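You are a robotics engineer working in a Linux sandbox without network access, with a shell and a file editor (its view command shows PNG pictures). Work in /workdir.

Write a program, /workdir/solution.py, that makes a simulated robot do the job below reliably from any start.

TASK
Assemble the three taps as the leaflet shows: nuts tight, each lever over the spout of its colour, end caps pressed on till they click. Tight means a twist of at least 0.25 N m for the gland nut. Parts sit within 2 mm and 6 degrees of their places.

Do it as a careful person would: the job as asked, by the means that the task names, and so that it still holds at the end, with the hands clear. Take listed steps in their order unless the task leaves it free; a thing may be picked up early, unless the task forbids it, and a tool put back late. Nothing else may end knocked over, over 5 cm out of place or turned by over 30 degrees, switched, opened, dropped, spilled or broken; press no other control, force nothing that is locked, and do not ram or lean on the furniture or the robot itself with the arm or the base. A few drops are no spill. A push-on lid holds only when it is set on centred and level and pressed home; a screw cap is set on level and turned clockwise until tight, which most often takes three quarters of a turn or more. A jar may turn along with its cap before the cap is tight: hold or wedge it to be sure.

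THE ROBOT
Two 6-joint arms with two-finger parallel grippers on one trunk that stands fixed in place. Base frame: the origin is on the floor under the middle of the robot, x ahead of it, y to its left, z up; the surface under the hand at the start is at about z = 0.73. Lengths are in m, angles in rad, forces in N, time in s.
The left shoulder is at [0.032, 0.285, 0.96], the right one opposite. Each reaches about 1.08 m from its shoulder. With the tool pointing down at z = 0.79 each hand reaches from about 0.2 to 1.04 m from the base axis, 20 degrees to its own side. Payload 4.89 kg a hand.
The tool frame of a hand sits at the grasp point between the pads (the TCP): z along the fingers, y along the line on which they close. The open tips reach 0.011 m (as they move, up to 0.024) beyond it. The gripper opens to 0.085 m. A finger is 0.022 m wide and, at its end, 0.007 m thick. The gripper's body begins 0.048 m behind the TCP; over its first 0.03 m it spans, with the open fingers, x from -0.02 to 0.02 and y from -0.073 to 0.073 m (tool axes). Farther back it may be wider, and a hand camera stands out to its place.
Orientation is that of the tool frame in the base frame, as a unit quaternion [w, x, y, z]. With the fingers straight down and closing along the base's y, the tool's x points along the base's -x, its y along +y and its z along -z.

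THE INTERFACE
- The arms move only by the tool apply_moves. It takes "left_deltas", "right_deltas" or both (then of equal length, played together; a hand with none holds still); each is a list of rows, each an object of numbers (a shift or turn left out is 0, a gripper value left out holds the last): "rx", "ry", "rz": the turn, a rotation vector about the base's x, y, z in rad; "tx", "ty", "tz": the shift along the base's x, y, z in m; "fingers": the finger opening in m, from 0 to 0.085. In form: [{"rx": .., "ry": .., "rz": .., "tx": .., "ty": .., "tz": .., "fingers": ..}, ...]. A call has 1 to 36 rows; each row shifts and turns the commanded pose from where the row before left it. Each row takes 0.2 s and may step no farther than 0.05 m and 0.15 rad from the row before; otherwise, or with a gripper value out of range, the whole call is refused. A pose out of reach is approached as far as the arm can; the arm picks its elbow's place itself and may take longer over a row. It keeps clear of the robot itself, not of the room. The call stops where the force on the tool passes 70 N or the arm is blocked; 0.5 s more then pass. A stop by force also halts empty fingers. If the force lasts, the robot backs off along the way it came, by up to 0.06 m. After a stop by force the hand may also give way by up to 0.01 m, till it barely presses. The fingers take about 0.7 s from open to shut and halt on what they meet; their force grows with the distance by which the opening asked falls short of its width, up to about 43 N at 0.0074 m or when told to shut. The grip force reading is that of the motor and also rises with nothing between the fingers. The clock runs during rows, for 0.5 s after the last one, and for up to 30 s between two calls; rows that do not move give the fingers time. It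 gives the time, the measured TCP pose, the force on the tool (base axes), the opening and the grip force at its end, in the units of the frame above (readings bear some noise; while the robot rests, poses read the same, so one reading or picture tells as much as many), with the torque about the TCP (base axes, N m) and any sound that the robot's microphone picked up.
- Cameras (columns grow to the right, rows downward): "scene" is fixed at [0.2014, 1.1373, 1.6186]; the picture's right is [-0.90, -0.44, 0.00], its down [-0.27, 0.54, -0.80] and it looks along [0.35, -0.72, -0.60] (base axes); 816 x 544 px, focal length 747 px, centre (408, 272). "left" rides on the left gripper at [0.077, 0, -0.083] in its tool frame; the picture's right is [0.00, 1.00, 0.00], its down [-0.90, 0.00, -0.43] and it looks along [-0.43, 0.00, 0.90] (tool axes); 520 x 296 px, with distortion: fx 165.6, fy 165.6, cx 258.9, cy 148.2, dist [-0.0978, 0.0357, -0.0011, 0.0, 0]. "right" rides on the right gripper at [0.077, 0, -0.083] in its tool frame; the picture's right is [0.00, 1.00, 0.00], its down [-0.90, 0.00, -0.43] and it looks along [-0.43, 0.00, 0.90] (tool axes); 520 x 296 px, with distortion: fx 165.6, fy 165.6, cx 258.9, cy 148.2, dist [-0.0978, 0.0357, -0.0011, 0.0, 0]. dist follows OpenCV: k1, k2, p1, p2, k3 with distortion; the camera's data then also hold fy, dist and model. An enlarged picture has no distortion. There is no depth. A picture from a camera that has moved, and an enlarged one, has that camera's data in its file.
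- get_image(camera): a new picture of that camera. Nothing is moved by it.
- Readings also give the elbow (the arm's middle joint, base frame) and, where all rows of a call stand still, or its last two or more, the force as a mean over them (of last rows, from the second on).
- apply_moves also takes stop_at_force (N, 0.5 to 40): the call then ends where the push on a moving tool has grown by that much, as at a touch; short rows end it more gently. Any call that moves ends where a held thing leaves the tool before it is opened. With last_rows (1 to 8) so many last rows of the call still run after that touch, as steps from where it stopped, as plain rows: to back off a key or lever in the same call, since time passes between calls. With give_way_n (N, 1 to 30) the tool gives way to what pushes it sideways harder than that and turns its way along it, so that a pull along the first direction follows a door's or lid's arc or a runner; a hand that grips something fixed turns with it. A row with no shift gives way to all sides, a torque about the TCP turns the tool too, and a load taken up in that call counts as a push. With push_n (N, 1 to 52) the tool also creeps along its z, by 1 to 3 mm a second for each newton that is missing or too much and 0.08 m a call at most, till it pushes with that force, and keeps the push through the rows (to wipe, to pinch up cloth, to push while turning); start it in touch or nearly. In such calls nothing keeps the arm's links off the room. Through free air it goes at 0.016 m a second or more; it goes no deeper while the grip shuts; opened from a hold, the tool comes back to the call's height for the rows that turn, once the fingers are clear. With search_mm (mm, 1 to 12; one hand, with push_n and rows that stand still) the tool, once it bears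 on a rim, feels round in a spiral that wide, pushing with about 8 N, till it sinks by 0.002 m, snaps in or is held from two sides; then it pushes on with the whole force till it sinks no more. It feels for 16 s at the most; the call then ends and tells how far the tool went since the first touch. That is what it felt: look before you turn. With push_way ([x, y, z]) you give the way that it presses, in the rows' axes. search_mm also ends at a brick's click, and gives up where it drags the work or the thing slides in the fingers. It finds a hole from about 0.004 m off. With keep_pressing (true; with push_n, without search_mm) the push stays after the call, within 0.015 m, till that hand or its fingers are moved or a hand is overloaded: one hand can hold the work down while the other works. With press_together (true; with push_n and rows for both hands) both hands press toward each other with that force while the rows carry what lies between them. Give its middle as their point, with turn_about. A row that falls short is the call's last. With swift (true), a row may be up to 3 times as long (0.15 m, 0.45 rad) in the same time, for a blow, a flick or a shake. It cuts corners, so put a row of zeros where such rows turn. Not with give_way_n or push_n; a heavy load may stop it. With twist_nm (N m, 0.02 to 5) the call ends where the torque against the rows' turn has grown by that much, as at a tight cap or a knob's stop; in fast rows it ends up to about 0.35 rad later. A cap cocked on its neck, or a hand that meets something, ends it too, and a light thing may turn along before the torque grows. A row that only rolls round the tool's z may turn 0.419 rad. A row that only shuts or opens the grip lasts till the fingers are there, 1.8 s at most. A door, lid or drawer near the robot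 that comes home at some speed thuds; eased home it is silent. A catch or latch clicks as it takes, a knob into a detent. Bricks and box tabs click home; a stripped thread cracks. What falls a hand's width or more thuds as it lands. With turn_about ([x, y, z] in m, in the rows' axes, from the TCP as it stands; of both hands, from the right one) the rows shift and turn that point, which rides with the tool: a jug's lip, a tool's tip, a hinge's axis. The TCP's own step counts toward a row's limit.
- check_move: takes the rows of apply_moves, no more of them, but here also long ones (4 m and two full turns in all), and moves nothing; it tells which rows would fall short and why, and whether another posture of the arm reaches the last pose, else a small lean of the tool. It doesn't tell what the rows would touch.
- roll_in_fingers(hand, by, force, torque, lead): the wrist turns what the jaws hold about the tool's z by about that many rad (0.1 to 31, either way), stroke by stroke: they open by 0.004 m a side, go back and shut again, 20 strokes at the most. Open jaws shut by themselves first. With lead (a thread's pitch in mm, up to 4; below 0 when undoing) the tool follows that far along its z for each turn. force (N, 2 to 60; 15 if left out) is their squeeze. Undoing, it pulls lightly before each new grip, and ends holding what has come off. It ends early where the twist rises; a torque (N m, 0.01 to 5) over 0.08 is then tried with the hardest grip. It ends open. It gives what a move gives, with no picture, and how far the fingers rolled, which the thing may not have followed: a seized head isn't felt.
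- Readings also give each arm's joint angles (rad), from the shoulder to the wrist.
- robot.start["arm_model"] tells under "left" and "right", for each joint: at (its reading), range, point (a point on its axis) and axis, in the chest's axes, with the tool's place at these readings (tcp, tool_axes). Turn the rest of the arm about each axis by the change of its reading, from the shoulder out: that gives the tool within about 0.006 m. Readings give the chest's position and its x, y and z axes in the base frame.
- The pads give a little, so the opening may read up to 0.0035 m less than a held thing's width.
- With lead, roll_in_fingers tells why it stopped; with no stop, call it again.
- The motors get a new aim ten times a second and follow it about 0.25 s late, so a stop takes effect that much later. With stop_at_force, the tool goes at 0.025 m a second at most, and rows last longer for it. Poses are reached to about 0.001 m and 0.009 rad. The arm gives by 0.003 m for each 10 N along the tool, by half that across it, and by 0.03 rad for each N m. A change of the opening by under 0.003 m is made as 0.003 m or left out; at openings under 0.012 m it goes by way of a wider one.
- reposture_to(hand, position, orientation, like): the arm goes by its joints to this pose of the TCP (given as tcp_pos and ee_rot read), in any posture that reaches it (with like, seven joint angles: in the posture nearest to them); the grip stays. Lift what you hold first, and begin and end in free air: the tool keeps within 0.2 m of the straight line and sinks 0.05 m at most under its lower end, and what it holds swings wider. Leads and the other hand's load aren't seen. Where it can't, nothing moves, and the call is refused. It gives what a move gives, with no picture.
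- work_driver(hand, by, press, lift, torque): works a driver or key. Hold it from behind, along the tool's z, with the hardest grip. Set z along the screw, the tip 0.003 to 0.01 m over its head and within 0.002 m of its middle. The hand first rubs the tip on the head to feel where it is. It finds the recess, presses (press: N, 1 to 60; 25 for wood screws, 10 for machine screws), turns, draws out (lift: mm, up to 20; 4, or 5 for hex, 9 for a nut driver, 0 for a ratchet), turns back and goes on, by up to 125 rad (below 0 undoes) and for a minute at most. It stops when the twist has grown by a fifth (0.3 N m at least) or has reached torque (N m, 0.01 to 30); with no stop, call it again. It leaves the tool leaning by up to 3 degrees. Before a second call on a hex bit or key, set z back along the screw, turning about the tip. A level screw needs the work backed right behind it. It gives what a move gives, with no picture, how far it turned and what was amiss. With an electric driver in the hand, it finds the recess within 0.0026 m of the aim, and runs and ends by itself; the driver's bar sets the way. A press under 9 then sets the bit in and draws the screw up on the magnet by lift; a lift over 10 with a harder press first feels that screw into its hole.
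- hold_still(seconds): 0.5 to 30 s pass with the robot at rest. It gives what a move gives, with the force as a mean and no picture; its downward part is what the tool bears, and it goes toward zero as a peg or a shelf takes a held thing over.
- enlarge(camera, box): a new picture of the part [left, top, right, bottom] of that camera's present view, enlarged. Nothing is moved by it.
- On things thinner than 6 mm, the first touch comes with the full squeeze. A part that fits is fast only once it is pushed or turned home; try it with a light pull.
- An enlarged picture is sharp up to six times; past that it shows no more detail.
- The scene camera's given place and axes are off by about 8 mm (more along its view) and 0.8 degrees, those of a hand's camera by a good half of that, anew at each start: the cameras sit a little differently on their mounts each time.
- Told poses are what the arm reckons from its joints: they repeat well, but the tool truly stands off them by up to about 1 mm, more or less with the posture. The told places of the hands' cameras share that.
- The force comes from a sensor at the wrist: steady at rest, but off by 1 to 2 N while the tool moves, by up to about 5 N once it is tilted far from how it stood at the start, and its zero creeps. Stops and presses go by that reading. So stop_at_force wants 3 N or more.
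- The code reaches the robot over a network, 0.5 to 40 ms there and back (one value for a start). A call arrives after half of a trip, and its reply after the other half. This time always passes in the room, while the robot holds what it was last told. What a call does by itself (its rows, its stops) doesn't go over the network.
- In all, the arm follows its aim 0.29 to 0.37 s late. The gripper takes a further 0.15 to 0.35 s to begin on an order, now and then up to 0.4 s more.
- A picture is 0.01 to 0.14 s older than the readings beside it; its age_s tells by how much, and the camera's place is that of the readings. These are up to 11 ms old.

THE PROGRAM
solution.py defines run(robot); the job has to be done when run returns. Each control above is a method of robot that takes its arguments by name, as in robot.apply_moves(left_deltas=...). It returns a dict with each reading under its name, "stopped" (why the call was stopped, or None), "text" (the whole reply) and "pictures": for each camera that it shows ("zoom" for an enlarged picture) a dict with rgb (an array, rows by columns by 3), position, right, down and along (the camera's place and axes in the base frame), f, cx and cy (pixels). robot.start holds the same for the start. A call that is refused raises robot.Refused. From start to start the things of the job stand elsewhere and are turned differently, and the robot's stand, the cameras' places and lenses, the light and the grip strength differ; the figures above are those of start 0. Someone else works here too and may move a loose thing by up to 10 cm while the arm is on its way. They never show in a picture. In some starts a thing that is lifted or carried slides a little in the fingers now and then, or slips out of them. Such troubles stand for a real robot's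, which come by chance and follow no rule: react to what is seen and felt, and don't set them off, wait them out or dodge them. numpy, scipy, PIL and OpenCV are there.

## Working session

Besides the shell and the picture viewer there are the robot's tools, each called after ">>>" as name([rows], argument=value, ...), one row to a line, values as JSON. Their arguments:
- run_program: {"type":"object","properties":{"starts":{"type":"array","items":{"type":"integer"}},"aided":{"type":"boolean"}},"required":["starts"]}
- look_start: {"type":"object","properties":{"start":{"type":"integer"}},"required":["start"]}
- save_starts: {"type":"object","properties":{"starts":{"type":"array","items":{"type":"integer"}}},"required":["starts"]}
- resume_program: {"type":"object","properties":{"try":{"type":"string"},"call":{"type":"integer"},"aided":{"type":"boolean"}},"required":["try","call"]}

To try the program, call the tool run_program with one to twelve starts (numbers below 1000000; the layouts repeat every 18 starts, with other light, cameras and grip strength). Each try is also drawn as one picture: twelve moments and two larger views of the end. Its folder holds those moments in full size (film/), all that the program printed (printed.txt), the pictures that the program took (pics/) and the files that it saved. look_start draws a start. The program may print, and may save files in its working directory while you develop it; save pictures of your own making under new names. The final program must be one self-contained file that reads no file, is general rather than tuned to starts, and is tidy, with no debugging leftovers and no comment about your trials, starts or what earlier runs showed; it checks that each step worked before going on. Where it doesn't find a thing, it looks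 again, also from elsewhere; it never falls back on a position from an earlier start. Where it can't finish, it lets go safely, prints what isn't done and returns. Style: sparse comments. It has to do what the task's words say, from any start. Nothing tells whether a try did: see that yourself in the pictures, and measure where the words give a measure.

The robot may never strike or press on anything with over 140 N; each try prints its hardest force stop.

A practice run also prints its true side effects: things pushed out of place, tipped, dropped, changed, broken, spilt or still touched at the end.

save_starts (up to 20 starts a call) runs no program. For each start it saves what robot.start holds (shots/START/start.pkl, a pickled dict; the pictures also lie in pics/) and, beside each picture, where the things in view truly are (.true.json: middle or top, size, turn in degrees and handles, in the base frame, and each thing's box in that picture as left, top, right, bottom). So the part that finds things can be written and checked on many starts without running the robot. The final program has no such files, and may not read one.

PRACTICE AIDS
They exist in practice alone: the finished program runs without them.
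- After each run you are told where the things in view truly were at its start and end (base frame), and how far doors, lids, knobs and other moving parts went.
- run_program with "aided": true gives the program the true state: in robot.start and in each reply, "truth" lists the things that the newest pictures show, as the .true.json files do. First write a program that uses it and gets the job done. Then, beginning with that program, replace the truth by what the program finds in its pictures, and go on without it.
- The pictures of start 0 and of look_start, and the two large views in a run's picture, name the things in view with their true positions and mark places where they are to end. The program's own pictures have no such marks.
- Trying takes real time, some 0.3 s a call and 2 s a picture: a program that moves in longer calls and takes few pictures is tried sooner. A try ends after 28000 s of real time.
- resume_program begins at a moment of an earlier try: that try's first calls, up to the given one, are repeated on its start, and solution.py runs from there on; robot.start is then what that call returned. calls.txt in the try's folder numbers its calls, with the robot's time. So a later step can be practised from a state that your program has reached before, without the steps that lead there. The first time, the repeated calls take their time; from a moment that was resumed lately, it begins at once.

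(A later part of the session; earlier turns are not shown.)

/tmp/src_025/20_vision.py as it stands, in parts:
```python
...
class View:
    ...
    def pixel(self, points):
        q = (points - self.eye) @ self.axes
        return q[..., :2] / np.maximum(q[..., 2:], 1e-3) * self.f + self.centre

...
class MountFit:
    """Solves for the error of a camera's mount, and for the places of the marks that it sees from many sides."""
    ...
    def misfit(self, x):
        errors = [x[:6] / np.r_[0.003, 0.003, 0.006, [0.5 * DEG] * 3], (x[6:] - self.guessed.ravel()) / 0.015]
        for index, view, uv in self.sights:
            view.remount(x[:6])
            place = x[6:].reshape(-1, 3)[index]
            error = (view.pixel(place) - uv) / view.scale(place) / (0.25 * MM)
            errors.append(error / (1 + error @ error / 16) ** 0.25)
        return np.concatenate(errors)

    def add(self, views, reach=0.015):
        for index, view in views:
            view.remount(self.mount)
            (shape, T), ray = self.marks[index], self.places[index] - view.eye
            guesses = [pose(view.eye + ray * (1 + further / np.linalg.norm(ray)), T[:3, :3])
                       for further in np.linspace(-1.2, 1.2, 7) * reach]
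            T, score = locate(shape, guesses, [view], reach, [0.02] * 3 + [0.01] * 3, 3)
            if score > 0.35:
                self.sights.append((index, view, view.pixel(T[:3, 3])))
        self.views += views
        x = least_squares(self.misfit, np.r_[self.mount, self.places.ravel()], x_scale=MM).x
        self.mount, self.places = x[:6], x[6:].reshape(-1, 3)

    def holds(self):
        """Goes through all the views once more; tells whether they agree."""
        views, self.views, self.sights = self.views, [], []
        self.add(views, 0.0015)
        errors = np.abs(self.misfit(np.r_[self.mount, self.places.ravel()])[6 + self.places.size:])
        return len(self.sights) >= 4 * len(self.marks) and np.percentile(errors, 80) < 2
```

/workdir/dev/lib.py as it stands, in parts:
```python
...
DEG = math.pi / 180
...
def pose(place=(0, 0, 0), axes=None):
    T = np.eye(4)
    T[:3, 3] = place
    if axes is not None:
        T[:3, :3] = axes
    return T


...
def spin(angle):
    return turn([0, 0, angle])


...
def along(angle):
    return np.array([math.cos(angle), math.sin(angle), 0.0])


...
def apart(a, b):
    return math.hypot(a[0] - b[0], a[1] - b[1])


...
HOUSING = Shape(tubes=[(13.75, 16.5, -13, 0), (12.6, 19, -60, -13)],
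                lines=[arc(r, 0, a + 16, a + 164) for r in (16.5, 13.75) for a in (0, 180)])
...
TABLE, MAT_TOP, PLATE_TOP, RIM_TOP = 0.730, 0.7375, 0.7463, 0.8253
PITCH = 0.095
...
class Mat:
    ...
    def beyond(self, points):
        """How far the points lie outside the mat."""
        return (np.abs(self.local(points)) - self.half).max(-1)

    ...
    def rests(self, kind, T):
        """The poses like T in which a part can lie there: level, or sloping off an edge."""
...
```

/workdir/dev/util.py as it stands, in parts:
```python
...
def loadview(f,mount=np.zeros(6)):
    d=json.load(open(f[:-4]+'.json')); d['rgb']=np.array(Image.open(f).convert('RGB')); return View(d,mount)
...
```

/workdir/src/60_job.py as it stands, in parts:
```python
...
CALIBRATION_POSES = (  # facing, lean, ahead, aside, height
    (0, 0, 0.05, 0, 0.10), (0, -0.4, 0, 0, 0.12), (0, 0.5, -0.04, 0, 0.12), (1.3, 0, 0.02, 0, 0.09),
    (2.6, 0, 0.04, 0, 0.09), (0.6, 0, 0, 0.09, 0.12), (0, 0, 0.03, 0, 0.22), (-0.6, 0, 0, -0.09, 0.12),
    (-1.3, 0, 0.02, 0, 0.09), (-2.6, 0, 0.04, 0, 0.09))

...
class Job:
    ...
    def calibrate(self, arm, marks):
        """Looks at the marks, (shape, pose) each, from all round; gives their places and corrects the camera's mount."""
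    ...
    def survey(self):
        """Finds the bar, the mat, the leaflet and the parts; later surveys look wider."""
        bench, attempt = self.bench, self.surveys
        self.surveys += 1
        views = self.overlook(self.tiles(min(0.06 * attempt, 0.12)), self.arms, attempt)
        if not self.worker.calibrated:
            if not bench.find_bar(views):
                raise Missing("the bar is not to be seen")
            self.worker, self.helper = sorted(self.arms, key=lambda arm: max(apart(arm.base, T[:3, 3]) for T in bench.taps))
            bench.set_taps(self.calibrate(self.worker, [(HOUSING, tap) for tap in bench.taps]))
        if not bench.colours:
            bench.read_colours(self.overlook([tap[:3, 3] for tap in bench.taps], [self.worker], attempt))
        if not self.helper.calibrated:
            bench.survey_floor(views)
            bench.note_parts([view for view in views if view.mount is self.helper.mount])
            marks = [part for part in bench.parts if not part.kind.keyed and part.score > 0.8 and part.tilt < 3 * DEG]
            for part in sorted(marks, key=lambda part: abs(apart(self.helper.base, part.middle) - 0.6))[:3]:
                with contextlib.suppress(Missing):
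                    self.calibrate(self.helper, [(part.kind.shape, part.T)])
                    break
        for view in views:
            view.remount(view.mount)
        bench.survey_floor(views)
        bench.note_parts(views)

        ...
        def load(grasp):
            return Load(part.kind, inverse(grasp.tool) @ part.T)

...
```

View /tmp/m.png

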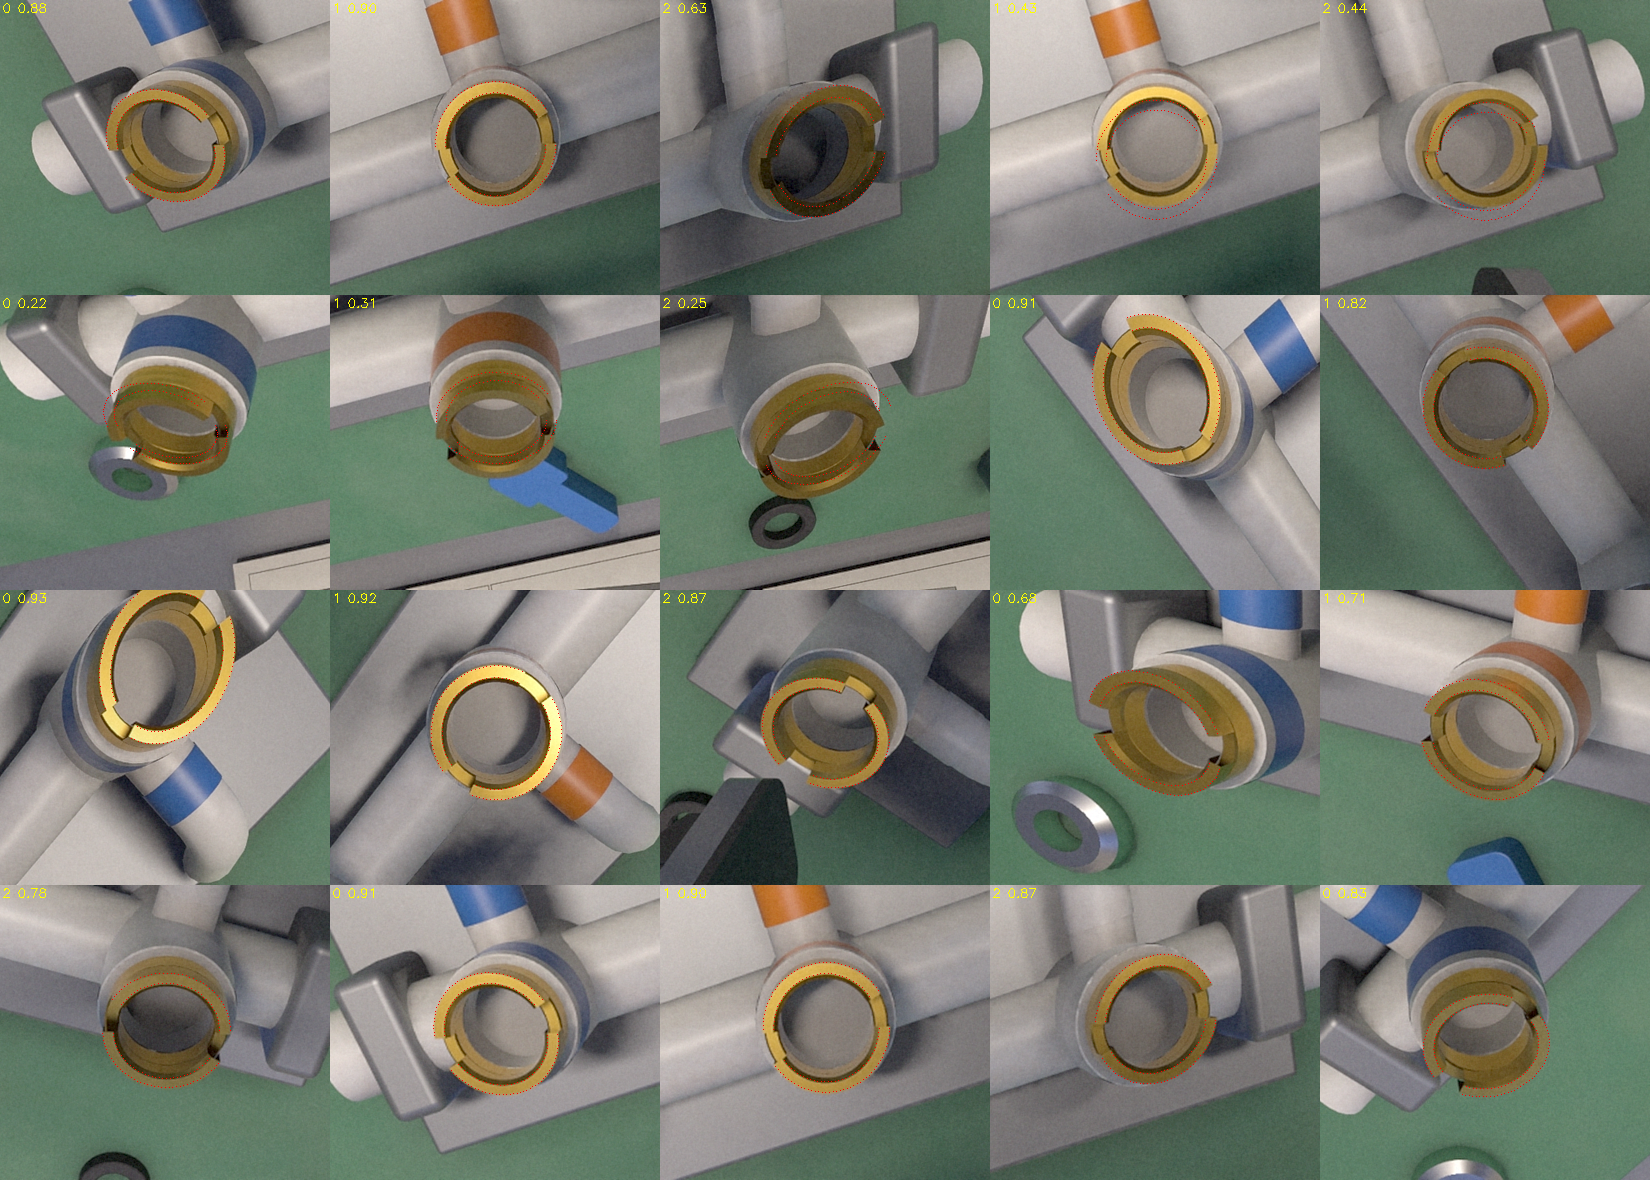

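```bash
cd /workdir && python3 - <<'EOF'
def sub(f,a,b,n=1):
    s=open(f).read(); assert s.count(a)==n,(f,a,s.count(a)); open(f,'w').write(s.replace(a,b))
V,J='src/20_vision.py','src/60_job.py'
sub(V,'''        errors = [x[:6] / np.r_[0.003, 0.003, 0.006, [0.5 * DEG] * 3], (x[6:] - self.guessed.ravel()) / 0.015]
''','''        strayed = (x[6:].reshape(-1, 3) - self.guessed) / [0.015, 0.015, 0.001]
        errors = [x[:6] / np.r_[0.003, 0.003, 0.006, [0.5 * DEG] * 3], strayed.ravel()]
''')
sub(V,'''    def add(self, views, reach=0.015):
        for index''','''    def add(self, views, reach=None):
        reach = reach or (0.015 if len(self.sights) < 4 * len(self.marks) else 0.003)
        for index''')
sub(J,'''    (0, 0, 0.05, 0, 0.10), (0, -0.4, 0, 0, 0.12), (0, 0.5, -0.04, 0, 0.12), (1.3, 0, 0.02, 0, 0.09),
    (2.6, 0, 0.04, 0, 0.09), (0.6, 0, 0, 0.09, 0.12), (0, 0, 0.03, 0, 0.22), (-0.6, 0, 0, -0.09, 0.12),
    (-1.3, 0, 0.02, 0, 0.09), (-2.6, 0, 0.04, 0, 0.09))''','''    (0, 0, 0.05, 0, 0.10), (1.3, 0, 0.02, 0, 0.09), (2.6, 0, 0.04, 0, 0.09), (0.6, 0, 0, 0.09, 0.12),
    (0, 0, 0.03, 0, 0.22), (-0.6, 0, 0, -0.09, 0.12), (-1.3, 0, 0.02, 0, 0.09), (-2.6, 0, 0.04, 0, 0.09),
    (0, -0.4, 0, 0, 0.12), (0, 0.5, -0.04, 0, 0.12))''')
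sub(J,'''            marks = [part for part in bench.parts if not part.kind.keyed and part.score > 0.8 and part.tilt < 3 * DEG]
            for part in sorted(marks, key=lambda part: abs(apart(self.helper.base, part.middle) - 0.6))[:3]:
                with contextlib.suppress(Missing):
                    self.calibrate(self.helper, [(part.kind.shape, part.T)])
''','''            marks = [part for part in bench.parts if not part.kind.keyed and part.score > 0.75 and part.tilt < 3 * DEG
                     and abs(bench.mat.beyond(part.middle)) > 0.025]
            for part in sorted(marks, key=lambda part: abs(apart(self.helper.base, part.middle) - 0.6))[:3]:
                with contextlib.suppress(Missing):
                    self.calibrate(self.helper, [(part.kind.shape, bench.mat.rests(part.kind, part.T)[0])])
''')
EOF
dev/build.sh dev/trace.py; cat > /tmp/cal3.py <<'EOF'
import sys,re; sys.path.insert(0,'/workdir/dev')
from util import *
def nums(s): return np.array([float(x) for x in re.findall(r'-?\d+\.?\d*',s)])
for d in sorted(glob.glob('/workdir/runs/'+sys.argv[1]+'*/')):
    tr=open(d+'trace.txt').read().split('\n')
    fb=nums([l for l in tr if 'find_bar True' in l][0].split('True')[1])
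    cl=nums([l for l in tr if 'calibrated left' in l][0].split('left')[1]); old=cl[6:].reshape(3,3)/1000; old[:,2]=RIM_TOP
    taps=[pose(fb[:3]/1000+k*PITCH*along(fb[3]*DEG),spin(fb[3]*DEG)) for k in(-1,0,1)]
    fs=sorted(glob.glob(d+'pics/*_zoom.png'),key=lambda f:int(f.split('/')[-1].split('_')[0]))[8:60]
    groups=[]
    for f in fs:
        j=json.load(open(f[:-4]+'.json'))
        if j['f']<320:
            if groups: break
            continue
        v=loadview(f); dd=[np.linalg.norm(v.pixel(t)-v.size/2) for t in old]; i=int(np.argmin(dd))
        if groups and np.linalg.norm(groups[-1][0][1].told[:3,3]-v.told[:3,3])<0.002: groups[-1].append((i,v))
        else: groups.append([(i,v)])
    groups.sort(key=lambda g:abs(g[0][1].told[2,2]+0.9)>0.04)
    fit=MountFit([(HOUSING,t) for t in taps],np.zeros(6))
    for g in groups: fit.add(g)
    ok=fit.holds(); e=np.abs(fit.misfit(np.r_[fit.mount,fit.places.ravel()])[15:])
    print(d.split('/')[-2],ok,len(groups),len(fit.sights),'/',len(fit.views),'dmount',(fit.mount*1000-cl[:6]).round(1),'z',fit.places[:,2]*1000,'dxy %.1f'%(np.abs(fit.places-old)[:,:2].max()*1000),'max %.1f'%e.max(),flush=True)
EOF
(python3 /tmp/cal3.py 026 > /tmp/c26.txt &) ; python3 /tmp/cal3.py 025; sleep 15; cat /tmp/c26.txt
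```

```text
025_start162 True 17 28 / 33 dmount [ 0.1 -0.   0.   0.2 -0.3  0.2] z [825.52 825.49 825.55] dxy 0.1 max 0.9
025_start163 True 17 29 / 34 dmount [ 0.  -0.   0.  -0.   0.1 -0.1] z [825.4  825.41 825.45] dxy 0.1 max 1.0
025_start165 True 17 29 / 35 dmount [-0.  -0.   0.1 -0.1  0.2 -0. ] z [826.38 826.09 826.01] dxy 0.0 max 0.9
025_start166 True 17 29 / 35 dmount [ 0.  -0.   0.1  0.1 -0.4  1.1] z [825.67 825.65 825.66] dxy 0.1 max 1.4
025_start167 True 16 27 / 32 dmount [ 0.  -0.1  0.3 -0.2 -0.1  0.1] z [826.1  826.19 826.1 ] dxy 0.1 max 0.7
025_start168 True 17 25 / 31 dmount [-0.   0.  -0.   0.2 -0.   0.5] z [825.2  825.43 825.47] dxy 0.2 max 1.4
025_start169 True 17 29 / 34 dmount [ 0.  -0.1 -0.  -0.   0.1 -0.7] z [825.46 825.53 825.79] dxy 0.1 max 1.6
025_start170 True 17 29 / 35 dmount [ 0.  -0.1  0.1 -0.1  0.3 -0.4] z [825.98 825.97 825.99] dxy 0.1 max 1.1
025_start171 True 17 30 / 35 dmount [ 0.  -0.   0.2  0.2 -0.2  0.5] z [825.91 825.78 825.87] dxy 0.1 max 0.8
025_start174 True 17 29 / 35 dmount [ 0.  0. -0. -0. -0.  0.] z [825.36 825.22 825.31] dxy 0.0 max 0.9
025_start186 True 18 26 / 32 dmount [ 0.1 -0.2  0.2 -0.5 -0.5  0.1] z [825.99 825.92 825.79] dxy 0.3 max 2.6
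025_start189 True 17 29 / 35 dmount [ 0.  -0.  -0.1 -0.1  0.1 -0.2] z [824.83 824.97 825.  ] dxy 0.1 max 1.7
026_start198 True 17 27 / 32 dmount [-0.1  0.1  0.1  0.2  0.5 -0.4] z [825.75 825.34 825.21] dxy 0.2 max 1.8
026_start200 True 17 28 / 35 dmount [ 0.  -0.   0.   0.1 -0.   0. ] z [825.27 825.41 825.48] dxy 0.0 max 1.0
026_start201 True 17 28 / 34 dmount [-0.1  4.1 -8.4  0.4  0.2  0.4] z [825.69 825.7  825.82] dxy 0.1 max 1.5
026_start202 True 17 28 / 35 dmount [ 0.  -0.1  0.1 -0.1 -0.1  0.4] z [825.66 825.61 825.45] dxy 0.1 max 0.8
026_start203 True 17 30 / 34 dmount [-0.  -0.1  0.2 -0.   0.1 -0.1] z [826.06 825.89 825.73] dxy 0.1 max 1.2
026_start204 True 17 25 / 31 dmount [ 0.1 -0.1  0.1 -0.1 -0.1 -0.2] z [825.72 825.69 825.83] dxy 0.0 max 1.0
026_start205 True 17 28 / 33 dmount [-0.1  0.   0.1  0.1  0.5 -0.7] z [825.61 825.48 825.53] dxy 0.1 max 1.2
026_start206 True 17 29 / 35 dmount [-0.1 -0.1  0.2 -0.1  0.4 -0.2] z [826.01 825.74 825.65] dxy 0.1 max 1.0
026_start207 True 17 29 / 35 dmount [-0.   0.   0.1  0.  -0.2  0.3] z [825.27 825.1  825.18] dxy 0.1 max 0.9
026_start209 True 17 30 / 33 dmount [-0.1  0.   0.1  0.1  0.4  0.8] z [825.33 825.25 825.44] dxy 0.0 max 1.5
026_start210 True 17 29 / 35 dmount [-0.  -0.2  0.1 -0.4 -0.  -0.4] z [826.07 826.02 825.9 ] dxy 0.1 max 1.8
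026_start213 True 17 25 / 32 dmount [ 0.  -0.1  0.1 -0.1 -0.1 -0. ] z [825.89 825.94 826.11] dxy 0.1 max 0.9
```

```bash
cd /workdir && awk '$1>=395 && $1<=760' runs/026_start198/trace.txt | grep -v -E "^ +[0-9]+ +(cartridge|gland nut|collar|lever|end cap) \[" | cut -c1-175 | sed 's/; the commanded pose is now the measured one//' | head -75
```

```text
   400   measured sealing ring [804.6 575.4 742.3] tilt0 yaw0 s0.57 w-0.05 sh0.35 [0.4, 0.44] moved 0.5 
   400   pick left facing 15 pitch 0 open 42 cost 0.01
   405     {'stop_at_force': 5} tcp [804.7 575.4 763.5] F [0.3 0.2 1.1] o 42.0 g 0 
   407     {'fingers': 0.025} tcp [804.7 575.3 762.9] F [0.2 0.1 0.9] o 27.2 g 2 ['stopped in row 1 (left hand): the held thing left the tool; the commanded pose is now the me
   409     {'fingers': 0.025} tcp [804.6 575.3 763. ] F [0.3 0.  1.1] o 28.3 g 1 
   410     {'fingers': 0.0415} z 738.3 F [0.3 0.  0.9] o 41.6 g 0 
   411 TROUBLE Missing('the sealing ring was missed', array([0.8, 0.6, 0.7])) 
   411 SEARCH [804.6 575.4 742.3] 0
   419 parts: 14 mat [756.8 135.3] [353.7 917.6] leaflet [-250.  220.]
   419      sealing ring [803.4 575.7 740.8] tilt0 yaw0 s1.05 w0.05 sh0.58
   419      sealing ring [887.3 269.4 740.9] tilt0 yaw0 s1.04 w0.03 sh0.49
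   419 MOUNT sealing ring 1  real 853 cpu 141
   434   measured sealing ring [804.8 576.2 741.9] tilt0 yaw0 s0.71 w-0.04 sh0.34 [0.54, 0.52] moved 1.4 
   434   pick left facing 15 pitch 0 open 42 cost 0.01
   438     {'stop_at_force': 5} tcp [804.8 576.  763.6] F [ 0.1 -0.2  0.7] o 41.2 g 0 
   441     {'fingers': 0.025} tcp [804.8 575.8 764.1] F [0.2 0.2 0.7] o 27.9 g 0 ['stopped in row 1 (left hand): the held thing left the tool; the commanded pose is now the me
   441     {'fingers': 0.025} tcp [804.9 575.6 764.4] F [ 0.1 -0.3  1. ] o 25.6 g 5 
   443     {'stop_at_force': 12} z 749.7 F [ 0.   0.2 -0.3] o 25.6 g 4 
   444   held [ 0.6  0.2 26.3] d [ 0.6  0.2 -0.3] tilt 0.5 score 0.52
   448   low [773.6 325.2 803.1] short 185
   453   tap True off [ 0.  -0.5  0. ] rot [0.  0.  0.2] score 0.66
   453   held [ 0.7  0.3 26.1] d [ 0.1  0.  -0.1] tilt 0.5 score 0.63
   462     {'stop_at_force': 5.0} foot [ 0.3 -0.7 24.1] F [0.6 0.4 0.4] o 28.3 g 14 ['stopped in row 12 (left hand): touch']
   463     {'push_n': 8} foot [ 0.  -0.6  8.3] F [0.  0.3 1. ] o 28.3 g 14 
   465     {'push_n': 8} foot [ 0.5 -0.9  1.1] F [-2.   0.9  6. ] o 27.9 g 13 
   467     {'push_n': 8} foot [ 0.5 -0.9  1. ] F [-2.   0.8  6.5] o 27.9 g 14 
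   468     {'fingers': 0.0415} foot [ 0.5 -0.8  1.1] F [-0.1  0.   0.8] o 41.6 g 0 
   470   seated 1 off [0.8 0.  0.5] rot [ 0.1  0.3 -0. ] s0.95 through 0.19
   470 MOUNT sealing ring 2  real 891 cpu 143
   476   measured sealing ring [884.6 264.1 753.4] tilt15 yaw-1 s0.11 w-0.11 sh0.72 [0.13, 0.03] moved 5.0 FAIL
   476 TROUBLE Missing('the sealing ring is not where it was', array([0.9, 0.3, 0.7])) 
   476 SEARCH [887.3 269.4 740.9] 0
   483 parts: 13 mat [756.8 135.3] [353.7 917.6] leaflet [-250.  220.]
   483      sealing ring [870.5 325.1 741.5] tilt0 yaw-0 s1.08 w0.05 sh0.60
   483 MOUNT sealing ring 2  real 923 cpu 154
   497   measured sealing ring [871.4 324.7 741.6] tilt0 yaw0 s0.84 w0.04 sh0.44 [0.67, 0.58] moved 0.9 
   497   pick left facing -15 pitch 0 open 42 cost 0.01
   501     {'stop_at_force': 5} tcp [871.6 324.5 762.9] F [0.3 0.1 1. ] o 41.6 g 0 
   503     {'fingers': 0.025} tcp [871.5 324.5 763.2] F [0.3 0.4 0.7] o 27.2 g 1 ['stopped in row 1 (left hand): the held thing left the tool; the commanded pose is now the me
   505     {'fingers': 0.025} tcp [871.7 324.4 763.2] F [0.4 0.4 0.6] o 26.4 g 3 
   507     {'stop_at_force': 12} z 749.3 F [ 0.3  0.4 -0.3] o 25.6 g 0 ['stopped in row 4 (left hand): the held thing left the tool
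   507 TROUBLE Trouble('the sealing ring is not in the hand as it was') 
   508     {'seconds': 1} z 749.3 F [ 0.2  0.4 -0.1] o 25.6 g 0 
   509     {'fingers': 0.0415} z 749.3 F [0.3 0.4 0. ] o 41.6 g 0 
   511   unloaded [871.6 324.4 775. ]
   511 SEARCH [871.6 324.4 775. ] 1
   519 parts: 15 mat [756.8 135.3] [353.7 917.6] leaflet [-250.  220.]
   519      sealing ring [869.7 323.9 740.8] tilt0 yaw-0 s1.09 w0.05 sh0.60
   519      sealing ring [751.9 179.9 760.8] tilt94 yaw-158 s0.79 w-0.03 sh0.48
   519      sealing ring [741.  210.8 760.8] tilt93 yaw-159 s0.75 w0.03 sh0.35
   519 MOUNT sealing ring 2  real 965 cpu 173
   542   measured sealing ring [871.  324.4 741.9] tilt0 yaw0 s0.87 w0.03 sh0.47 [0.7, 0.59] moved 1.4 
   542   pick left facing -15 pitch 0 open 42 cost 0.01
   546     {'stop_at_force': 5} tcp [870.9 324.7 763.5] F [0.2 0.1 1. ] o 41.6 g 0 
   548     {'fingers': 0.025} tcp [871.1 324.8 763.1] F [0.2 0.1 0.2] o 26.4 g 2 ['stopped in row 1 (left hand): the held thing left the tool; the commanded pose is now the me
   550     {'fingers': 0.025} tcp [871.  324.7 763.6] F [ 0.1 -0.1  0.7] o 25.3 g 6 
   551     {'stop_at_force': 12} z 744.5 F [0.2 0.4 0. ] o 29.3 g 2 ['stopped in row 2 (left hand): the held thing left the tool']
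   552     {'fingers': 0.0415} z 744.4 F [ 0.4  0.2 -0.2] o 41.6 g 0 
   554 TROUBLE Missing('the sealing ring is caught', array([0.9, 0.3, 0.7])) 
   554 SEARCH [871.  324.4 741.9] 2
   561 parts: 18 mat [756.8 135.3] [353.7 917.6] leaflet [-250.  220.]
   561      sealing ring [870.2 324.2 740.8] tilt0 yaw-0 s1.07 w0.05 sh0.59
   561      sealing ring [751.9 179.9 760.8] tilt94 yaw-158 s0.79 w-0.03 sh0.48
   561      sealing ring [741.  210.8 760.8] tilt93 yaw-159 s0.75 w0.03 sh0.35
   561      sealing ring [725.8 256.5 760.6] tilt94 yaw-158 s0.73 w-0.04 sh0.33
   561      sealing ring [776.5 120.6 760.1] tilt94 yaw-158 s0.73 w-0.02 sh0.48
   561      sealing ring [783.5  99.3 759.3] tilt94 yaw-158 s0.67 w-0.03 sh0.42
   561 MOUNT sealing ring 2  real 1010 cpu 190
   581   measured sealing ring [871.2 324.7 742. ] tilt0 yaw0 s0.84 w0.04 sh0.45 [0.68, 0.56] moved 1.1 
   581   pick left facing -15 pitch 0 open 42 cost 0.01
   585     {'stop_at_force': 5} tcp [871.4 324.2 763.6] F [0.6 0.4 0.7] o 41.2 g 0 
   587     {'fingers': 0.025} tcp [871.5 324.3 763.2] F [0.5 0.3 0.6] o 26.8 g 3 ['stopped in row 1 (left hand): the held thing left the tool; the commanded pose is now the me
   588     {'fingers': 0.025} tcp [871.4 324.1 763.5] F [0.6 0.2 0. ] o 26.4 g 2 ['stopped in row 1 (left hand): the held thing left the tool; the commanded pose is now the me
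   590     {'fingers': 0.025} tcp [871.3 324.1 764. ] F [-0.6  0.1  2.5] o 20.7 g 19 
   591     {'fingers': 0.0415} z 737.4 F [0.5 0.1 0.5] o 41.6 g 0 
```

```bash
cd /workdir && awk '$1>=1660' runs/026_start198/trace.txt | grep -v -E "^ +[0-9]+ +(cartridge|gland nut|collar|lever) \[" | cut -c1-150 | grep -v -E "\{'" | head -90
```

```text
  1665   held [ 0.2  0.2 25.3] d [-0.1  0.2  0.1] tilt 0.5 score 0.47
  1669   low [724.  -69.6 803.2] short 135
  1671     move z 915.2 F [ 0.8 -0.4  0.4] o 0.0 g 28 ['heard: thud', 'stopped in row 10 (left hand): the held thing left the tool; the commanded pose
  1671 TROUBLE Trouble('the left arm was stopped: stopped in row 10 (left hand): the held thing left the tool; the commanded pose is now the measured 
  1676   unloaded [746.4 -23.3 940.3]
  1679   seated FAIL 2 off [-0.4  0.   2.6] rot [ 0.2 -0.3  0. ] s0.16 through -9.00
  1679 SEARCH [746.4 -23.3 940.3] 0
  1687 parts: 8 mat [755.5 134.5] [352.9 920. ] leaflet [-240.  230.]
  1687      sealing ring [751.9 179.9 760.8] tilt94 yaw-158 s0.79 w-0.03 sh0.48
  1687      sealing ring [741.  210.8 760.8] tilt93 yaw-159 s0.75 w0.03 sh0.35
  1687      sealing ring [725.8 256.5 760.6] tilt94 yaw-158 s0.73 w-0.04 sh0.33
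  1687      sealing ring [776.5 120.6 760.1] tilt94 yaw-158 s0.73 w-0.02 sh0.48
  1687      sealing ring [783.5  99.3 759.3] tilt94 yaw-158 s0.67 w-0.03 sh0.42
  1687      sealing ring [673.5 225.8 760.7] tilt90 yaw-67 s0.66 w0.05 sh0.71
  1687      end cap [610.1  85.3 747.1] tilt90 yaw0 s0.77 w-0.04 sh1.52
  1687 MOUNT end cap 2  real 2275 cpu 373
  1698   measured end cap [609.9  82.8 748.1] tilt91 yaw58 s0.53 w0.04 sh1.36 [0.48, 0.47] moved 8.5 FAIL
  1698 TROUBLE Missing('the end cap is not where it was', array([0.6, 0.1, 0.7])) 
  1698 SEARCH [610.1  85.3 747.1] 1
  1708 parts: 8 mat [755.5 134.5] [352.9 920. ] leaflet [-240.  230.]
  1708      sealing ring [751.9 179.9 760.8] tilt94 yaw-158 s0.79 w-0.03 sh0.48
  1708      sealing ring [741.  210.8 760.8] tilt93 yaw-159 s0.75 w0.03 sh0.35
  1708      sealing ring [725.8 256.5 760.6] tilt94 yaw-158 s0.73 w-0.04 sh0.33
  1708      sealing ring [776.5 120.6 760.1] tilt94 yaw-158 s0.73 w-0.02 sh0.48
  1708      sealing ring [783.5  99.3 759.3] tilt94 yaw-158 s0.67 w-0.03 sh0.42
  1708      sealing ring [673.5 225.8 760.7] tilt90 yaw-67 s0.66 w0.05 sh0.71
  1708      end cap [607.7  84.8 747.1] tilt90 yaw0 s0.63 w-0.05 sh1.71
  1708 MOUNT end cap 2  real 2297 cpu 384
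  1724   measured end cap [609.8  82.9 747.7] tilt91 yaw58 s0.55 w0.05 sh1.32 [0.48, 0.5] moved 10.9 FAIL
  1724 TROUBLE Missing('the end cap is not where it was', array([0.6, 0.1, 0.7])) 
  1724 SEARCH [607.7  84.8 747.1] 2
  1734 parts: 7 mat [755.5 134.5] [352.9 920. ] leaflet [-240.  230.]
  1734      sealing ring [751.9 179.9 760.8] tilt94 yaw-158 s0.79 w-0.03 sh0.48
  1734      sealing ring [741.  210.8 760.8] tilt93 yaw-159 s0.75 w0.03 sh0.35
  1734      sealing ring [725.8 256.5 760.6] tilt94 yaw-158 s0.73 w-0.04 sh0.33
  1734      sealing ring [776.5 120.6 760.1] tilt94 yaw-158 s0.73 w-0.02 sh0.48
  1734      sealing ring [783.5  99.3 759.3] tilt94 yaw-158 s0.67 w-0.03 sh0.42
  1734      sealing ring [673.5 225.8 760.7] tilt90 yaw-67 s0.66 w0.05 sh0.71
  1734 MOUNT end cap 2  real 2322 cpu 395
  1734 TROUBLE Missing('no further end cap is to be seen') 
  1748   seated FAIL 2 off [-3.5  2.1 -1.3] rot [-1.1 -1.5  0. ] s0.18 through -9.00
  1748 SURVEY 2
  1812 parts: 9 mat [755.4 135. ] [352.4 921.8] leaflet [-240.  230.]
  1812      sealing ring [751.9 179.9 760.8] tilt94 yaw-158 s0.79 w-0.03 sh0.48
  1812      sealing ring [741.  210.8 760.8] tilt93 yaw-159 s0.75 w0.03 sh0.35
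  1812      sealing ring [725.8 256.5 760.6] tilt94 yaw-158 s0.73 w-0.04 sh0.33
  1812      sealing ring [776.5 120.6 760.1] tilt94 yaw-158 s0.73 w-0.02 sh0.48
  1812      sealing ring [783.5  99.3 759.3] tilt94 yaw-158 s0.67 w-0.03 sh0.42
  1812      sealing ring [673.5 225.8 760.7] tilt90 yaw-67 s0.66 w0.05 sh0.71
  1812      end cap [280.5 -15.8 739.6] tilt90 yaw0 s0.68 w-0.18 sh1.10
  1812      end cap [832.6  11.2 749.3] tilt0 yaw-180 s0.66 w-0.01 sh1.02
  1812      end cap [609.9  83.9 747.1] tilt90 yaw0 s0.65 w-0.04 sh1.72
  1812 MOUNT end cap 2  real 2402 cpu 430
  1855   measured end cap [289.9  -8.9 770.1] tilt99 yaw129 s0.20 w-0.16 sh1.05 [0.03, 0.36] moved 11.6 FAIL
  1855 TROUBLE Missing('the end cap is not where it was', array([ 0.3, -0. ,  0.7])) 
  1855 SEARCH [280.5 -15.8 739.6] 4
  1873 parts: 9 mat [755.4 135. ] [352.4 921.8] leaflet [-240.  230.]
  1873      sealing ring [751.9 179.9 760.8] tilt94 yaw-158 s0.79 w-0.03 sh0.48
  1873      sealing ring [741.  210.8 760.8] tilt93 yaw-159 s0.75 w0.03 sh0.35
  1873      sealing ring [725.8 256.5 760.6] tilt94 yaw-158 s0.73 w-0.04 sh0.33
  1873      sealing ring [776.5 120.6 760.1] tilt94 yaw-158 s0.73 w-0.02 sh0.48
  1873      sealing ring [783.5  99.3 759.3] tilt94 yaw-158 s0.67 w-0.03 sh0.42
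  1873      sealing ring [673.5 225.8 760.7] tilt90 yaw-67 s0.66 w0.05 sh0.71
  1873      end cap [832.6  11.2 749.3] tilt0 yaw-180 s0.66 w-0.01 sh1.02
  1873      end cap [609.9  83.9 747.1] tilt90 yaw0 s0.65 w-0.04 sh1.72
  1873      end cap [269.4  95.3 739.6] tilt90 yaw0 s0.62 w-0.36 sh1.88
  1873 MOUNT end cap 2  real 2437 cpu 437
  1873 TROUBLE Missing('the end cap cannot be taken where it lies', array([0.8, 0. , 0.7])) 
  1873 SEARCH [832.6  11.2 749.3] 5
  1891 parts: 9 mat [755.4 135. ] [352.4 921.8] leaflet [-240.  230.]
  1891      sealing ring [751.9 179.9 760.8] tilt94 yaw-158 s0.79 w-0.03 sh0.48
  1891      sealing ring [741.  210.8 760.8] tilt93 yaw-159 s0.75 w0.03 sh0.35
  1891      sealing ring [725.8 256.5 760.6] tilt94 yaw-158 s0.73 w-0.04 sh0.33
  1891      sealing ring [776.5 120.6 760.1] tilt94 yaw-158 s0.73 w-0.02 sh0.48
  1891      sealing ring [783.5  99.3 759.3] tilt94 yaw-158 s0.67 w-0.03 sh0.42
  1891      sealing ring [673.5 225.8 760.7] tilt90 yaw-67 s0.66 w0.05 sh0.71
  1891      end cap [832.6  11.2 749.3] tilt0 yaw-180 s0.66 w-0.01 sh1.02
  1891      end cap [609.9  83.9 747.1] tilt90 yaw0 s0.65 w-0.04 sh1.72
  1891      end cap [269.4  95.3 739.6] tilt90 yaw0 s0.62 w-0.36 sh1.88
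  1891 MOUNT end cap 2  real 2457 cpu 447
  1891 TROUBLE Missing('the end cap cannot be taken where it lies', array([0.8, 0. , 0.7])) 
  1891 SEARCH [832.6  11.2 749.3] 6
  1907 parts: 11 mat [755.4 135. ] [352.4 921.8] leaflet [-240.  230.]
  1907      sealing ring [751.9 179.9 760.8] tilt94 yaw-158 s0.79 w-0.03 sh0.48
  1907      sealing ring [741.  210.8 760.8] tilt93 yaw-159 s0.75 w0.03 sh0.35
  1907      sealing ring [725.8 256.5 760.6] tilt94 yaw-158 s0.73 w-0.04 sh0.33
  1907      sealing ring [776.5 120.6 760.1] tilt94 yaw-158 s0.73 w-0.02 sh0.48
  1907      sealing ring [783.5  99.3 759.3] tilt94 yaw-158 s0.67 w-0.03 sh0.42
  1907      sealing ring [673.5 225.8 760.7] tilt90 yaw-67 s0.66 w0.05 sh0.71
  1907      end cap [832.6  11.2 749.3] tilt0 yaw-180 s0.66 w-0.01 sh1.02
```

```bash
cd /workdir && awk '$1>=1140 && $1<=1460' runs/026_start202/trace.txt | grep -v -E "^ +[0-9]+ +(cartridge|gland nut|sealing ring|lever|end cap) \[" | cut -c1-130 | grep -v -E "\{'" | head -40; grep -E "collar \[" runs/026_start202/trace.txt | head -6 | cut -c1-100; echo; awk '$1>=300 && $1<=700' runs/026_start206/trace.txt | grep -v -E "^ +[0-9]+ +(collar|gland nut|sealing ring|lever|end cap) \[" | cut -c1-130 | grep -v -E "\{'" | head -70
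```

```text
  1148   seated 1 off [-0.3  0.7 -0.4] rot [ 0. -0. -0.] s1.18 through 0.16
  1148 MOUNT collar 2  real 1768 cpu 262
  1148 TROUBLE Missing('no further collar is to be seen') 
  1152   seated FAIL 2 off [-0.4 -1.3  8.1] rot [ 1.4 -0.7  0. ] s0.49 through -9.00
  1152 SURVEY 2
  1219 parts: 25 mat [704.5 244. ] [351.2 920.9] leaflet [-230.  240.]
  1219      collar [755.8 186.3 766.1] tilt86 yaw1 s0.79 w0.08 sh0.60
  1219      collar [752.6 302.1 766. ] tilt91 yaw-180 s0.79 w0.05 sh0.68
  1219      collar [757.3 126.6 765.6] tilt93 yaw179 s0.78 w0.09 sh0.50
  1219      collar [877.2 559.  750.6] tilt85 yaw-179 s0.73 w0.04 sh1.60
  1219      collar [918.6 231.5 747.9] tilt100 yaw-180 s0.71 w0.07 sh1.08
  1219      collar [ 722.8 -556.9  751.1] tilt81 yaw-0 s0.71 w0.31 sh1.00
  1219      collar [373.9 396.5 748.1] tilt94 yaw-178 s0.66 w0.06 sh0.87
  1219      collar [883.7 311.3 747.8] tilt95 yaw1 s0.61 w0.04 sh1.31
  1219      collar [775.  383.5 765.1] tilt90 yaw-179 s0.61 w0.05 sh2.31
  1219      collar [429.7 133.2 748.8] tilt91 yaw-2 s0.60 w0.04 sh0.57
  1219      collar [671.2 122.4 764.1] tilt101 yaw1 s0.59 w0.01 sh0.78
  1219      collar [1068.5 -492.9  751.5] tilt89 yaw44 s0.59 w-0.16 sh0.49
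  1219      collar [792.9 112.  764.8] tilt90 yaw177 s0.58 w-0.01 sh0.85
  1219      collar [919.4  85.  748. ] tilt86 yaw-1 s0.58 w0.04 sh1.27
  1219      collar [ 725.  -508.   748.5] tilt93 yaw176 s0.57 w-0.15 sh0.81
  1219      collar [775.9 348.7 765.4] tilt90 yaw-179 s0.57 w0.05 sh1.57
  1219      collar [778.3 256.  766.6] tilt89 yaw0 s0.55 w0.05 sh1.34
  1219 MOUNT collar 2  real 1930 cpu 360
  1257   measured collar [750.3 200.5 767.7] tilt97 yaw-179 s0.80 w0.07 sh0.93 [0.53, 0.59] moved 21.6 
  1257 TROUBLE Missing('the collar cannot be taken where it lies', array([0.8, 0.2, 0.8])) 
  1257 SEARCH [750.3 200.5 767.7] 1
  1270 parts: 25 mat [704.5 244. ] [351.2 920.9] leaflet [-230.  240.]
  1270      collar [750.3 200.5 767.7] tilt97 yaw-179 s0.80 w0.07 sh0.93
  1270      collar [752.6 302.1 766. ] tilt91 yaw-180 s0.79 w0.05 sh0.68
  1270      collar [757.3 126.6 765.6] tilt93 yaw179 s0.78 w0.09 sh0.50
  1270      collar [786.3 252.8 753.1] tilt0 yaw180 s0.76 w0.30 sh1.96
  1270      collar [877.2 559.  750.6] tilt85 yaw-179 s0.73 w0.04 sh1.60
  1270      collar [ 722.8 -556.9  751.1] tilt81 yaw-0 s0.71 w0.31 sh1.00
  1270      collar [671.6 204.5 765.2] tilt87 yaw-179 s0.69 w0.05 sh1.63
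  1270      collar [373.9 396.5 748.1] tilt94 yaw-178 s0.66 w0.06 sh0.87
  1270      collar [673.4 130.1 766.7] tilt86 yaw-179 s0.65 w0.05 sh1.47
  1270      collar [775.6 371.8 766.7] tilt89 yaw1 s0.64 w0.05 sh1.52
  1270      collar [1023.6   21.9  748.1] tilt93 yaw69 s0.63 w0.04 sh1.08
  1270      collar [883.7 311.3 747.8] tilt95 yaw1 s0.61 w0.04 sh1.31
    94      collar [ 751.8 -108.6  742.5] tilt0 yaw0 s0.99 w-0.05 sh1.22
    94      collar [ 877.2 -132.5  742.6] tilt0 yaw-0 s0.93 w-0.09 sh1.45
   146      collar [ 750.1 -112.2  742.7] tilt0 yaw-0 s1.10 w0.04 sh1.09
   146      collar [846.6  35.6 742.5] tilt0 yaw0 s1.05 w-0.12 sh2.02
   146      collar [ 875.8 -135.9  742.7] tilt0 yaw0 s0.93 w-0.09 sh1.46
   790      collar [846.3  35.3 742.5] tilt0 yaw0 s1.06 w-0.07 sh1.19

   305   held [-1.  -0.6 54.4] d [-1.2 -0.6  0.3] tilt 0.8 score 0.58
   305   low [924.9 494.8 861.1] short 335
   308     move z 871.1 F [0.3 0.6 0.2] o 0.0 g 25 ['heard: thud', 'stopped in row 12 (left hand): the held thing left the tool; t
   308 TROUBLE Trouble('the left arm was stopped: stopped in row 12 (left hand): the held thing left the tool; the commanded pose 
   313   unloaded [868.7 328.3 925.6]
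   313 SEARCH [868.7 328.3 925.6] 1
   320 parts: 19 mat [755.8 189.4] [349.2 916.5] leaflet [-230.  240.]
   320      cartridge [885.5 377.3 773.3] tilt0 yaw157 s1.37 w0.41 sh1.50
   320      cartridge [849.9 285.2 751.7] tilt93 yaw131 s0.89 w0.33 sh1.30
   320      cartridge [913.  508.6 774. ] tilt0 yaw166 s0.63 w0.32 sh0.48
   320 MOUNT cartridge 1  real 811 cpu 159
   351   measured cartridge [885.7 377.5 772.9] tilt0 yaw156 s1.25 w0.43 sh0.89 [0.7, 0.62] moved 0.2 
   351   pick left facing 30 pitch 0 open 29 cost 0.06
   362   held [-0.9 -0.2 53.8] d [-1.4 -0.2  0.1] tilt 0.3 score 0.57
   366   low [851.4 308.8 860.9] short 135
   370   tap True off [ 0.1 -0.1 -0. ] rot [-0.  0. -0.] score 0.91
   370   held [-0.9 -0.4 53.8] d [-0.  -0.2  0. ] tilt 0.2 score 0.57
   385   seated 1 off [ 0.7 -0.4  1.5] rot [ 0.2 -0.4  1. ] s1.04 through -0.10
   385 MOUNT cartridge 2  real 849 cpu 161
   392   measured cartridge [847.4 286.5 755.3] tilt98 yaw64 s0.50 w0.35 sh1.06 [0.24, 0.27] moved 3.2 FAIL
   392 TROUBLE Missing('the cartridge is not where it was', array([0.8, 0.3, 0.8])) 
   392 SEARCH [849.9 285.2 751.7] 0
   402 parts: 18 mat [755.8 189.4] [349.2 916.5] leaflet [-230.  240.]
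   402      cartridge [847.3 285.  750.2] tilt93 yaw143 s0.76 w0.34 sh1.45
   402      cartridge [913.  508.6 774. ] tilt0 yaw166 s0.63 w0.32 sh0.48
   402 MOUNT cartridge 2  real 885 cpu 180
   424   measured cartridge [846.2 287.5 756.3] tilt80 yaw50 s0.94 w0.37 sh1.44 [0.48, 0.49] moved 3.0 
   424   pick left facing -38 pitch 81 open 29 cost 2.50
   435   held [-39.   -1.1  32.5] d [-0.2 -1.1  1.2] tilt 80.3 score 0.49
   441   held [-39.1  -1.4  32.8] d [-0.1 -0.2  0.3] tilt 80.1 score 0.56
   447   set down left cartridge [735.9 441.2 749.2] tilt90 yaw91 s1.00 w0.14 sh0.31
   456   measured cartridge [736.5 432.3 747.1] tilt92 yaw-88 s0.51 w0.31 sh0.81 [0.27, 0.25] moved 10.2 FAIL
   456 TROUBLE Missing('the cartridge is not where it was', array([0.7, 0.4, 0.7])) 
   456 SEARCH [735.9 441.2 749.2] 1
   469 parts: 19 mat [755.8 189.4] [349.2 916.5] leaflet [-230.  240.]
   469      cartridge [913.  508.6 774. ] tilt0 yaw166 s0.63 w0.32 sh0.48
   469 MOUNT cartridge 2  real 975 cpu 215
   504   measured cartridge [920.7 499.1 774.1] tilt1 yaw-179 s0.08 w-0.08 sh0.89 [0.1, -0.0] moved 12.1 FAIL
   504 TROUBLE Missing('the cartridge is not where it was', array([0.9, 0.5, 0.8])) 
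   504 SEARCH [913.  508.6 774. ] 2
   513 parts: 17 mat [755.8 189.4] [349.2 916.5] leaflet [-230.  240.]
   513 MOUNT cartridge 2  real 1030 cpu 244
   513 TROUBLE Missing('no further cartridge is to be seen') 
   546   seated FAIL 2 off [-0.9 -1.3 25.3] rot [ 0.9 -0.7 -1.7] s0.46 through -9.00
   546 SURVEY 1
   610 parts: 18 mat [754.9 189.3] [349.6 917.3] leaflet [-230.  240.]
   610      cartridge [737.9 429.5 744.3] tilt91 yaw-102 s0.99 w0.28 sh1.10
   610 MOUNT cartridge 2  real 1438 cpu 408
   647   measured cartridge [734.8 431.1 749.5] tilt90 yaw-102 s1.25 w0.36 sh0.67 [0.64, 0.67] moved 3.5 
   647   pick left facing 168 pitch -36 open 29 cost 0.92
   664   held [25.4 -1.2 54.1] d [ 1.9 -1.2  1.8] tilt 39.7 score 0.62
   671   held [24.3 -1.1 55.4] d [-1.1  0.1  1.3] tilt 38.4 score 0.58
   678   set down left cartridge [735.3 441.1 773.9] tilt0 yaw102 s1.00 w0.40 sh0.60
   682   measured cartridge [732.6 440.3 773.2] tilt0 yaw101 s1.32 w0.43 sh0.87 [0.69, 0.69] moved 2.9 
   682   pick left facing -15 pitch 0 open 29 cost 0.03
   692   held [ 0.1 -0.3 54.6] d [-0.7 -0.3  0.2] tilt 0.6 score 0.59
   695   low [746.9 350.4 860.7] short 261
   700   tap True off [-0.3 -0.2 -0.1] rot [-0.  0. -0.] score 0.91
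   700   held [ 0.  -0.3 54.6] d [-0.1 -0.   0. ] tilt 0.5 score 0.55
```

```bash
cd /workdir && awk '$1>=690 && $1<=1150' runs/026_start202/trace.txt | grep -E "parts:|collar \[|gland nut \[|MOUNT|SURVEY|SEARCH|TROUBLE|set down" | cut -c1-110 | head -60;  awk '$1>=1325' runs/026_start202/trace.txt | grep -E "parts:|collar \[.*s(0.[89]|1)|MOUNT" | cut -c1-110 | head -12
```

```text
   720 MOUNT gland nut 2  real 1096 cpu 113
   720 TROUBLE Missing('no further gland nut is to be seen') 
   725 SURVEY 1
   790 parts: 10 mat [704.7 242.8] [350.6 920.7] leaflet [-220.  250.]
   790      gland nut [415.9 551.4 739.3] tilt0 yaw-180 s1.08 w0.42 sh1.03
   790      collar [846.3  35.3 742.5] tilt0 yaw0 s1.06 w-0.07 sh1.19
   790      collar [ 875.6 -135.5  742.8] tilt0 yaw-0 s1.05 w-0.13 sh2.07
   790 MOUNT gland nut 2  real 1393 cpu 216
   825   measured gland nut [417.4 550.3 727.6] tilt9 yaw180 s0.21 w0.40 sh1.09 [0.42, -0.01] moved 3.3 FAIL
   825 TROUBLE Missing('the gland nut is not where it was', array([0.4, 0.6, 0.7])) 
   825 SEARCH [415.9 551.4 739.3] 1
   834 parts: 11 mat [704.7 242.8] [350.6 920.7] leaflet [-220.  250.]
   834      gland nut [370.2 510.5 740.2] tilt0 yaw0 s1.12 w0.33 sh1.23
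   834      gland nut [256.8 457.5 750.8] tilt99 yaw0 s0.66 w0.51 sh0.89
   834      collar [846.3  35.3 742.5] tilt0 yaw0 s1.06 w-0.07 sh1.19
   834      collar [ 875.6 -135.5  742.8] tilt0 yaw-0 s1.05 w-0.13 sh2.07
   834 MOUNT gland nut 2  real 1464 cpu 236
   858   measured gland nut [370.8 510.6 739.6] tilt0 yaw0 s1.02 w0.39 sh1.23 [0.89, 0.76] moved 0.5 
  1007 MOUNT collar 0  real 1635 cpu 238
  1012   measured collar [846.3  35.6 743.3] tilt0 yaw-0 s1.06 w-0.16 sh3.81 [0.75, 0.74] moved 0.2 
  1046 MOUNT collar 1  real 1671 cpu 240
  1069   measured collar [ 875.2 -135.6  743.9] tilt0 yaw-0 s1.05 w-0.19 sh2.13 [0.76, 0.71] moved 0.4 
  1100   set down right collar [ 668.3 -129.4  743. ] tilt0 yaw26 s1.00 w-0.19 sh2.89
  1118   measured collar [ 668.9 -129.   743.5] tilt0 yaw26 s1.06 w-0.10 sh1.48 [0.78, 0.71] moved 0.7 
  1148 MOUNT collar 2  real 1768 cpu 262
  1148 TROUBLE Missing('no further collar is to be seen') 
  1392 parts: 26 mat [704.1 243.4] [351.2 922.1] leaflet [-230.  240.]
  1392      collar [ 749.7 -112.1  742.8] tilt2 yaw-180 s0.93 w-0.00 sh2.92
  1392      collar [750.3 200.5 767.7] tilt97 yaw-179 s0.80 w0.07 sh0.93
  1392 MOUNT collar 2  real 2173 cpu 492
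  1432   measured collar [ 749.9 -111.8  743.4] tilt0 yaw-180 s1.06 w-0.14 sh1.29 [0.77, 0.72] moved 0.4 
  1465 MOUNT lever 0  real 2219 cpu 495
  1502 MOUNT lever 1  real 2250 cpu 497
  1594 MOUNT lever 2  real 2320 cpu 506
  1625 MOUNT end cap 0  real 2348 cpu 507
  1662 MOUNT end cap 1  real 2384 cpu 509
  1702 MOUNT end cap 2  real 2425 cpu 512
```

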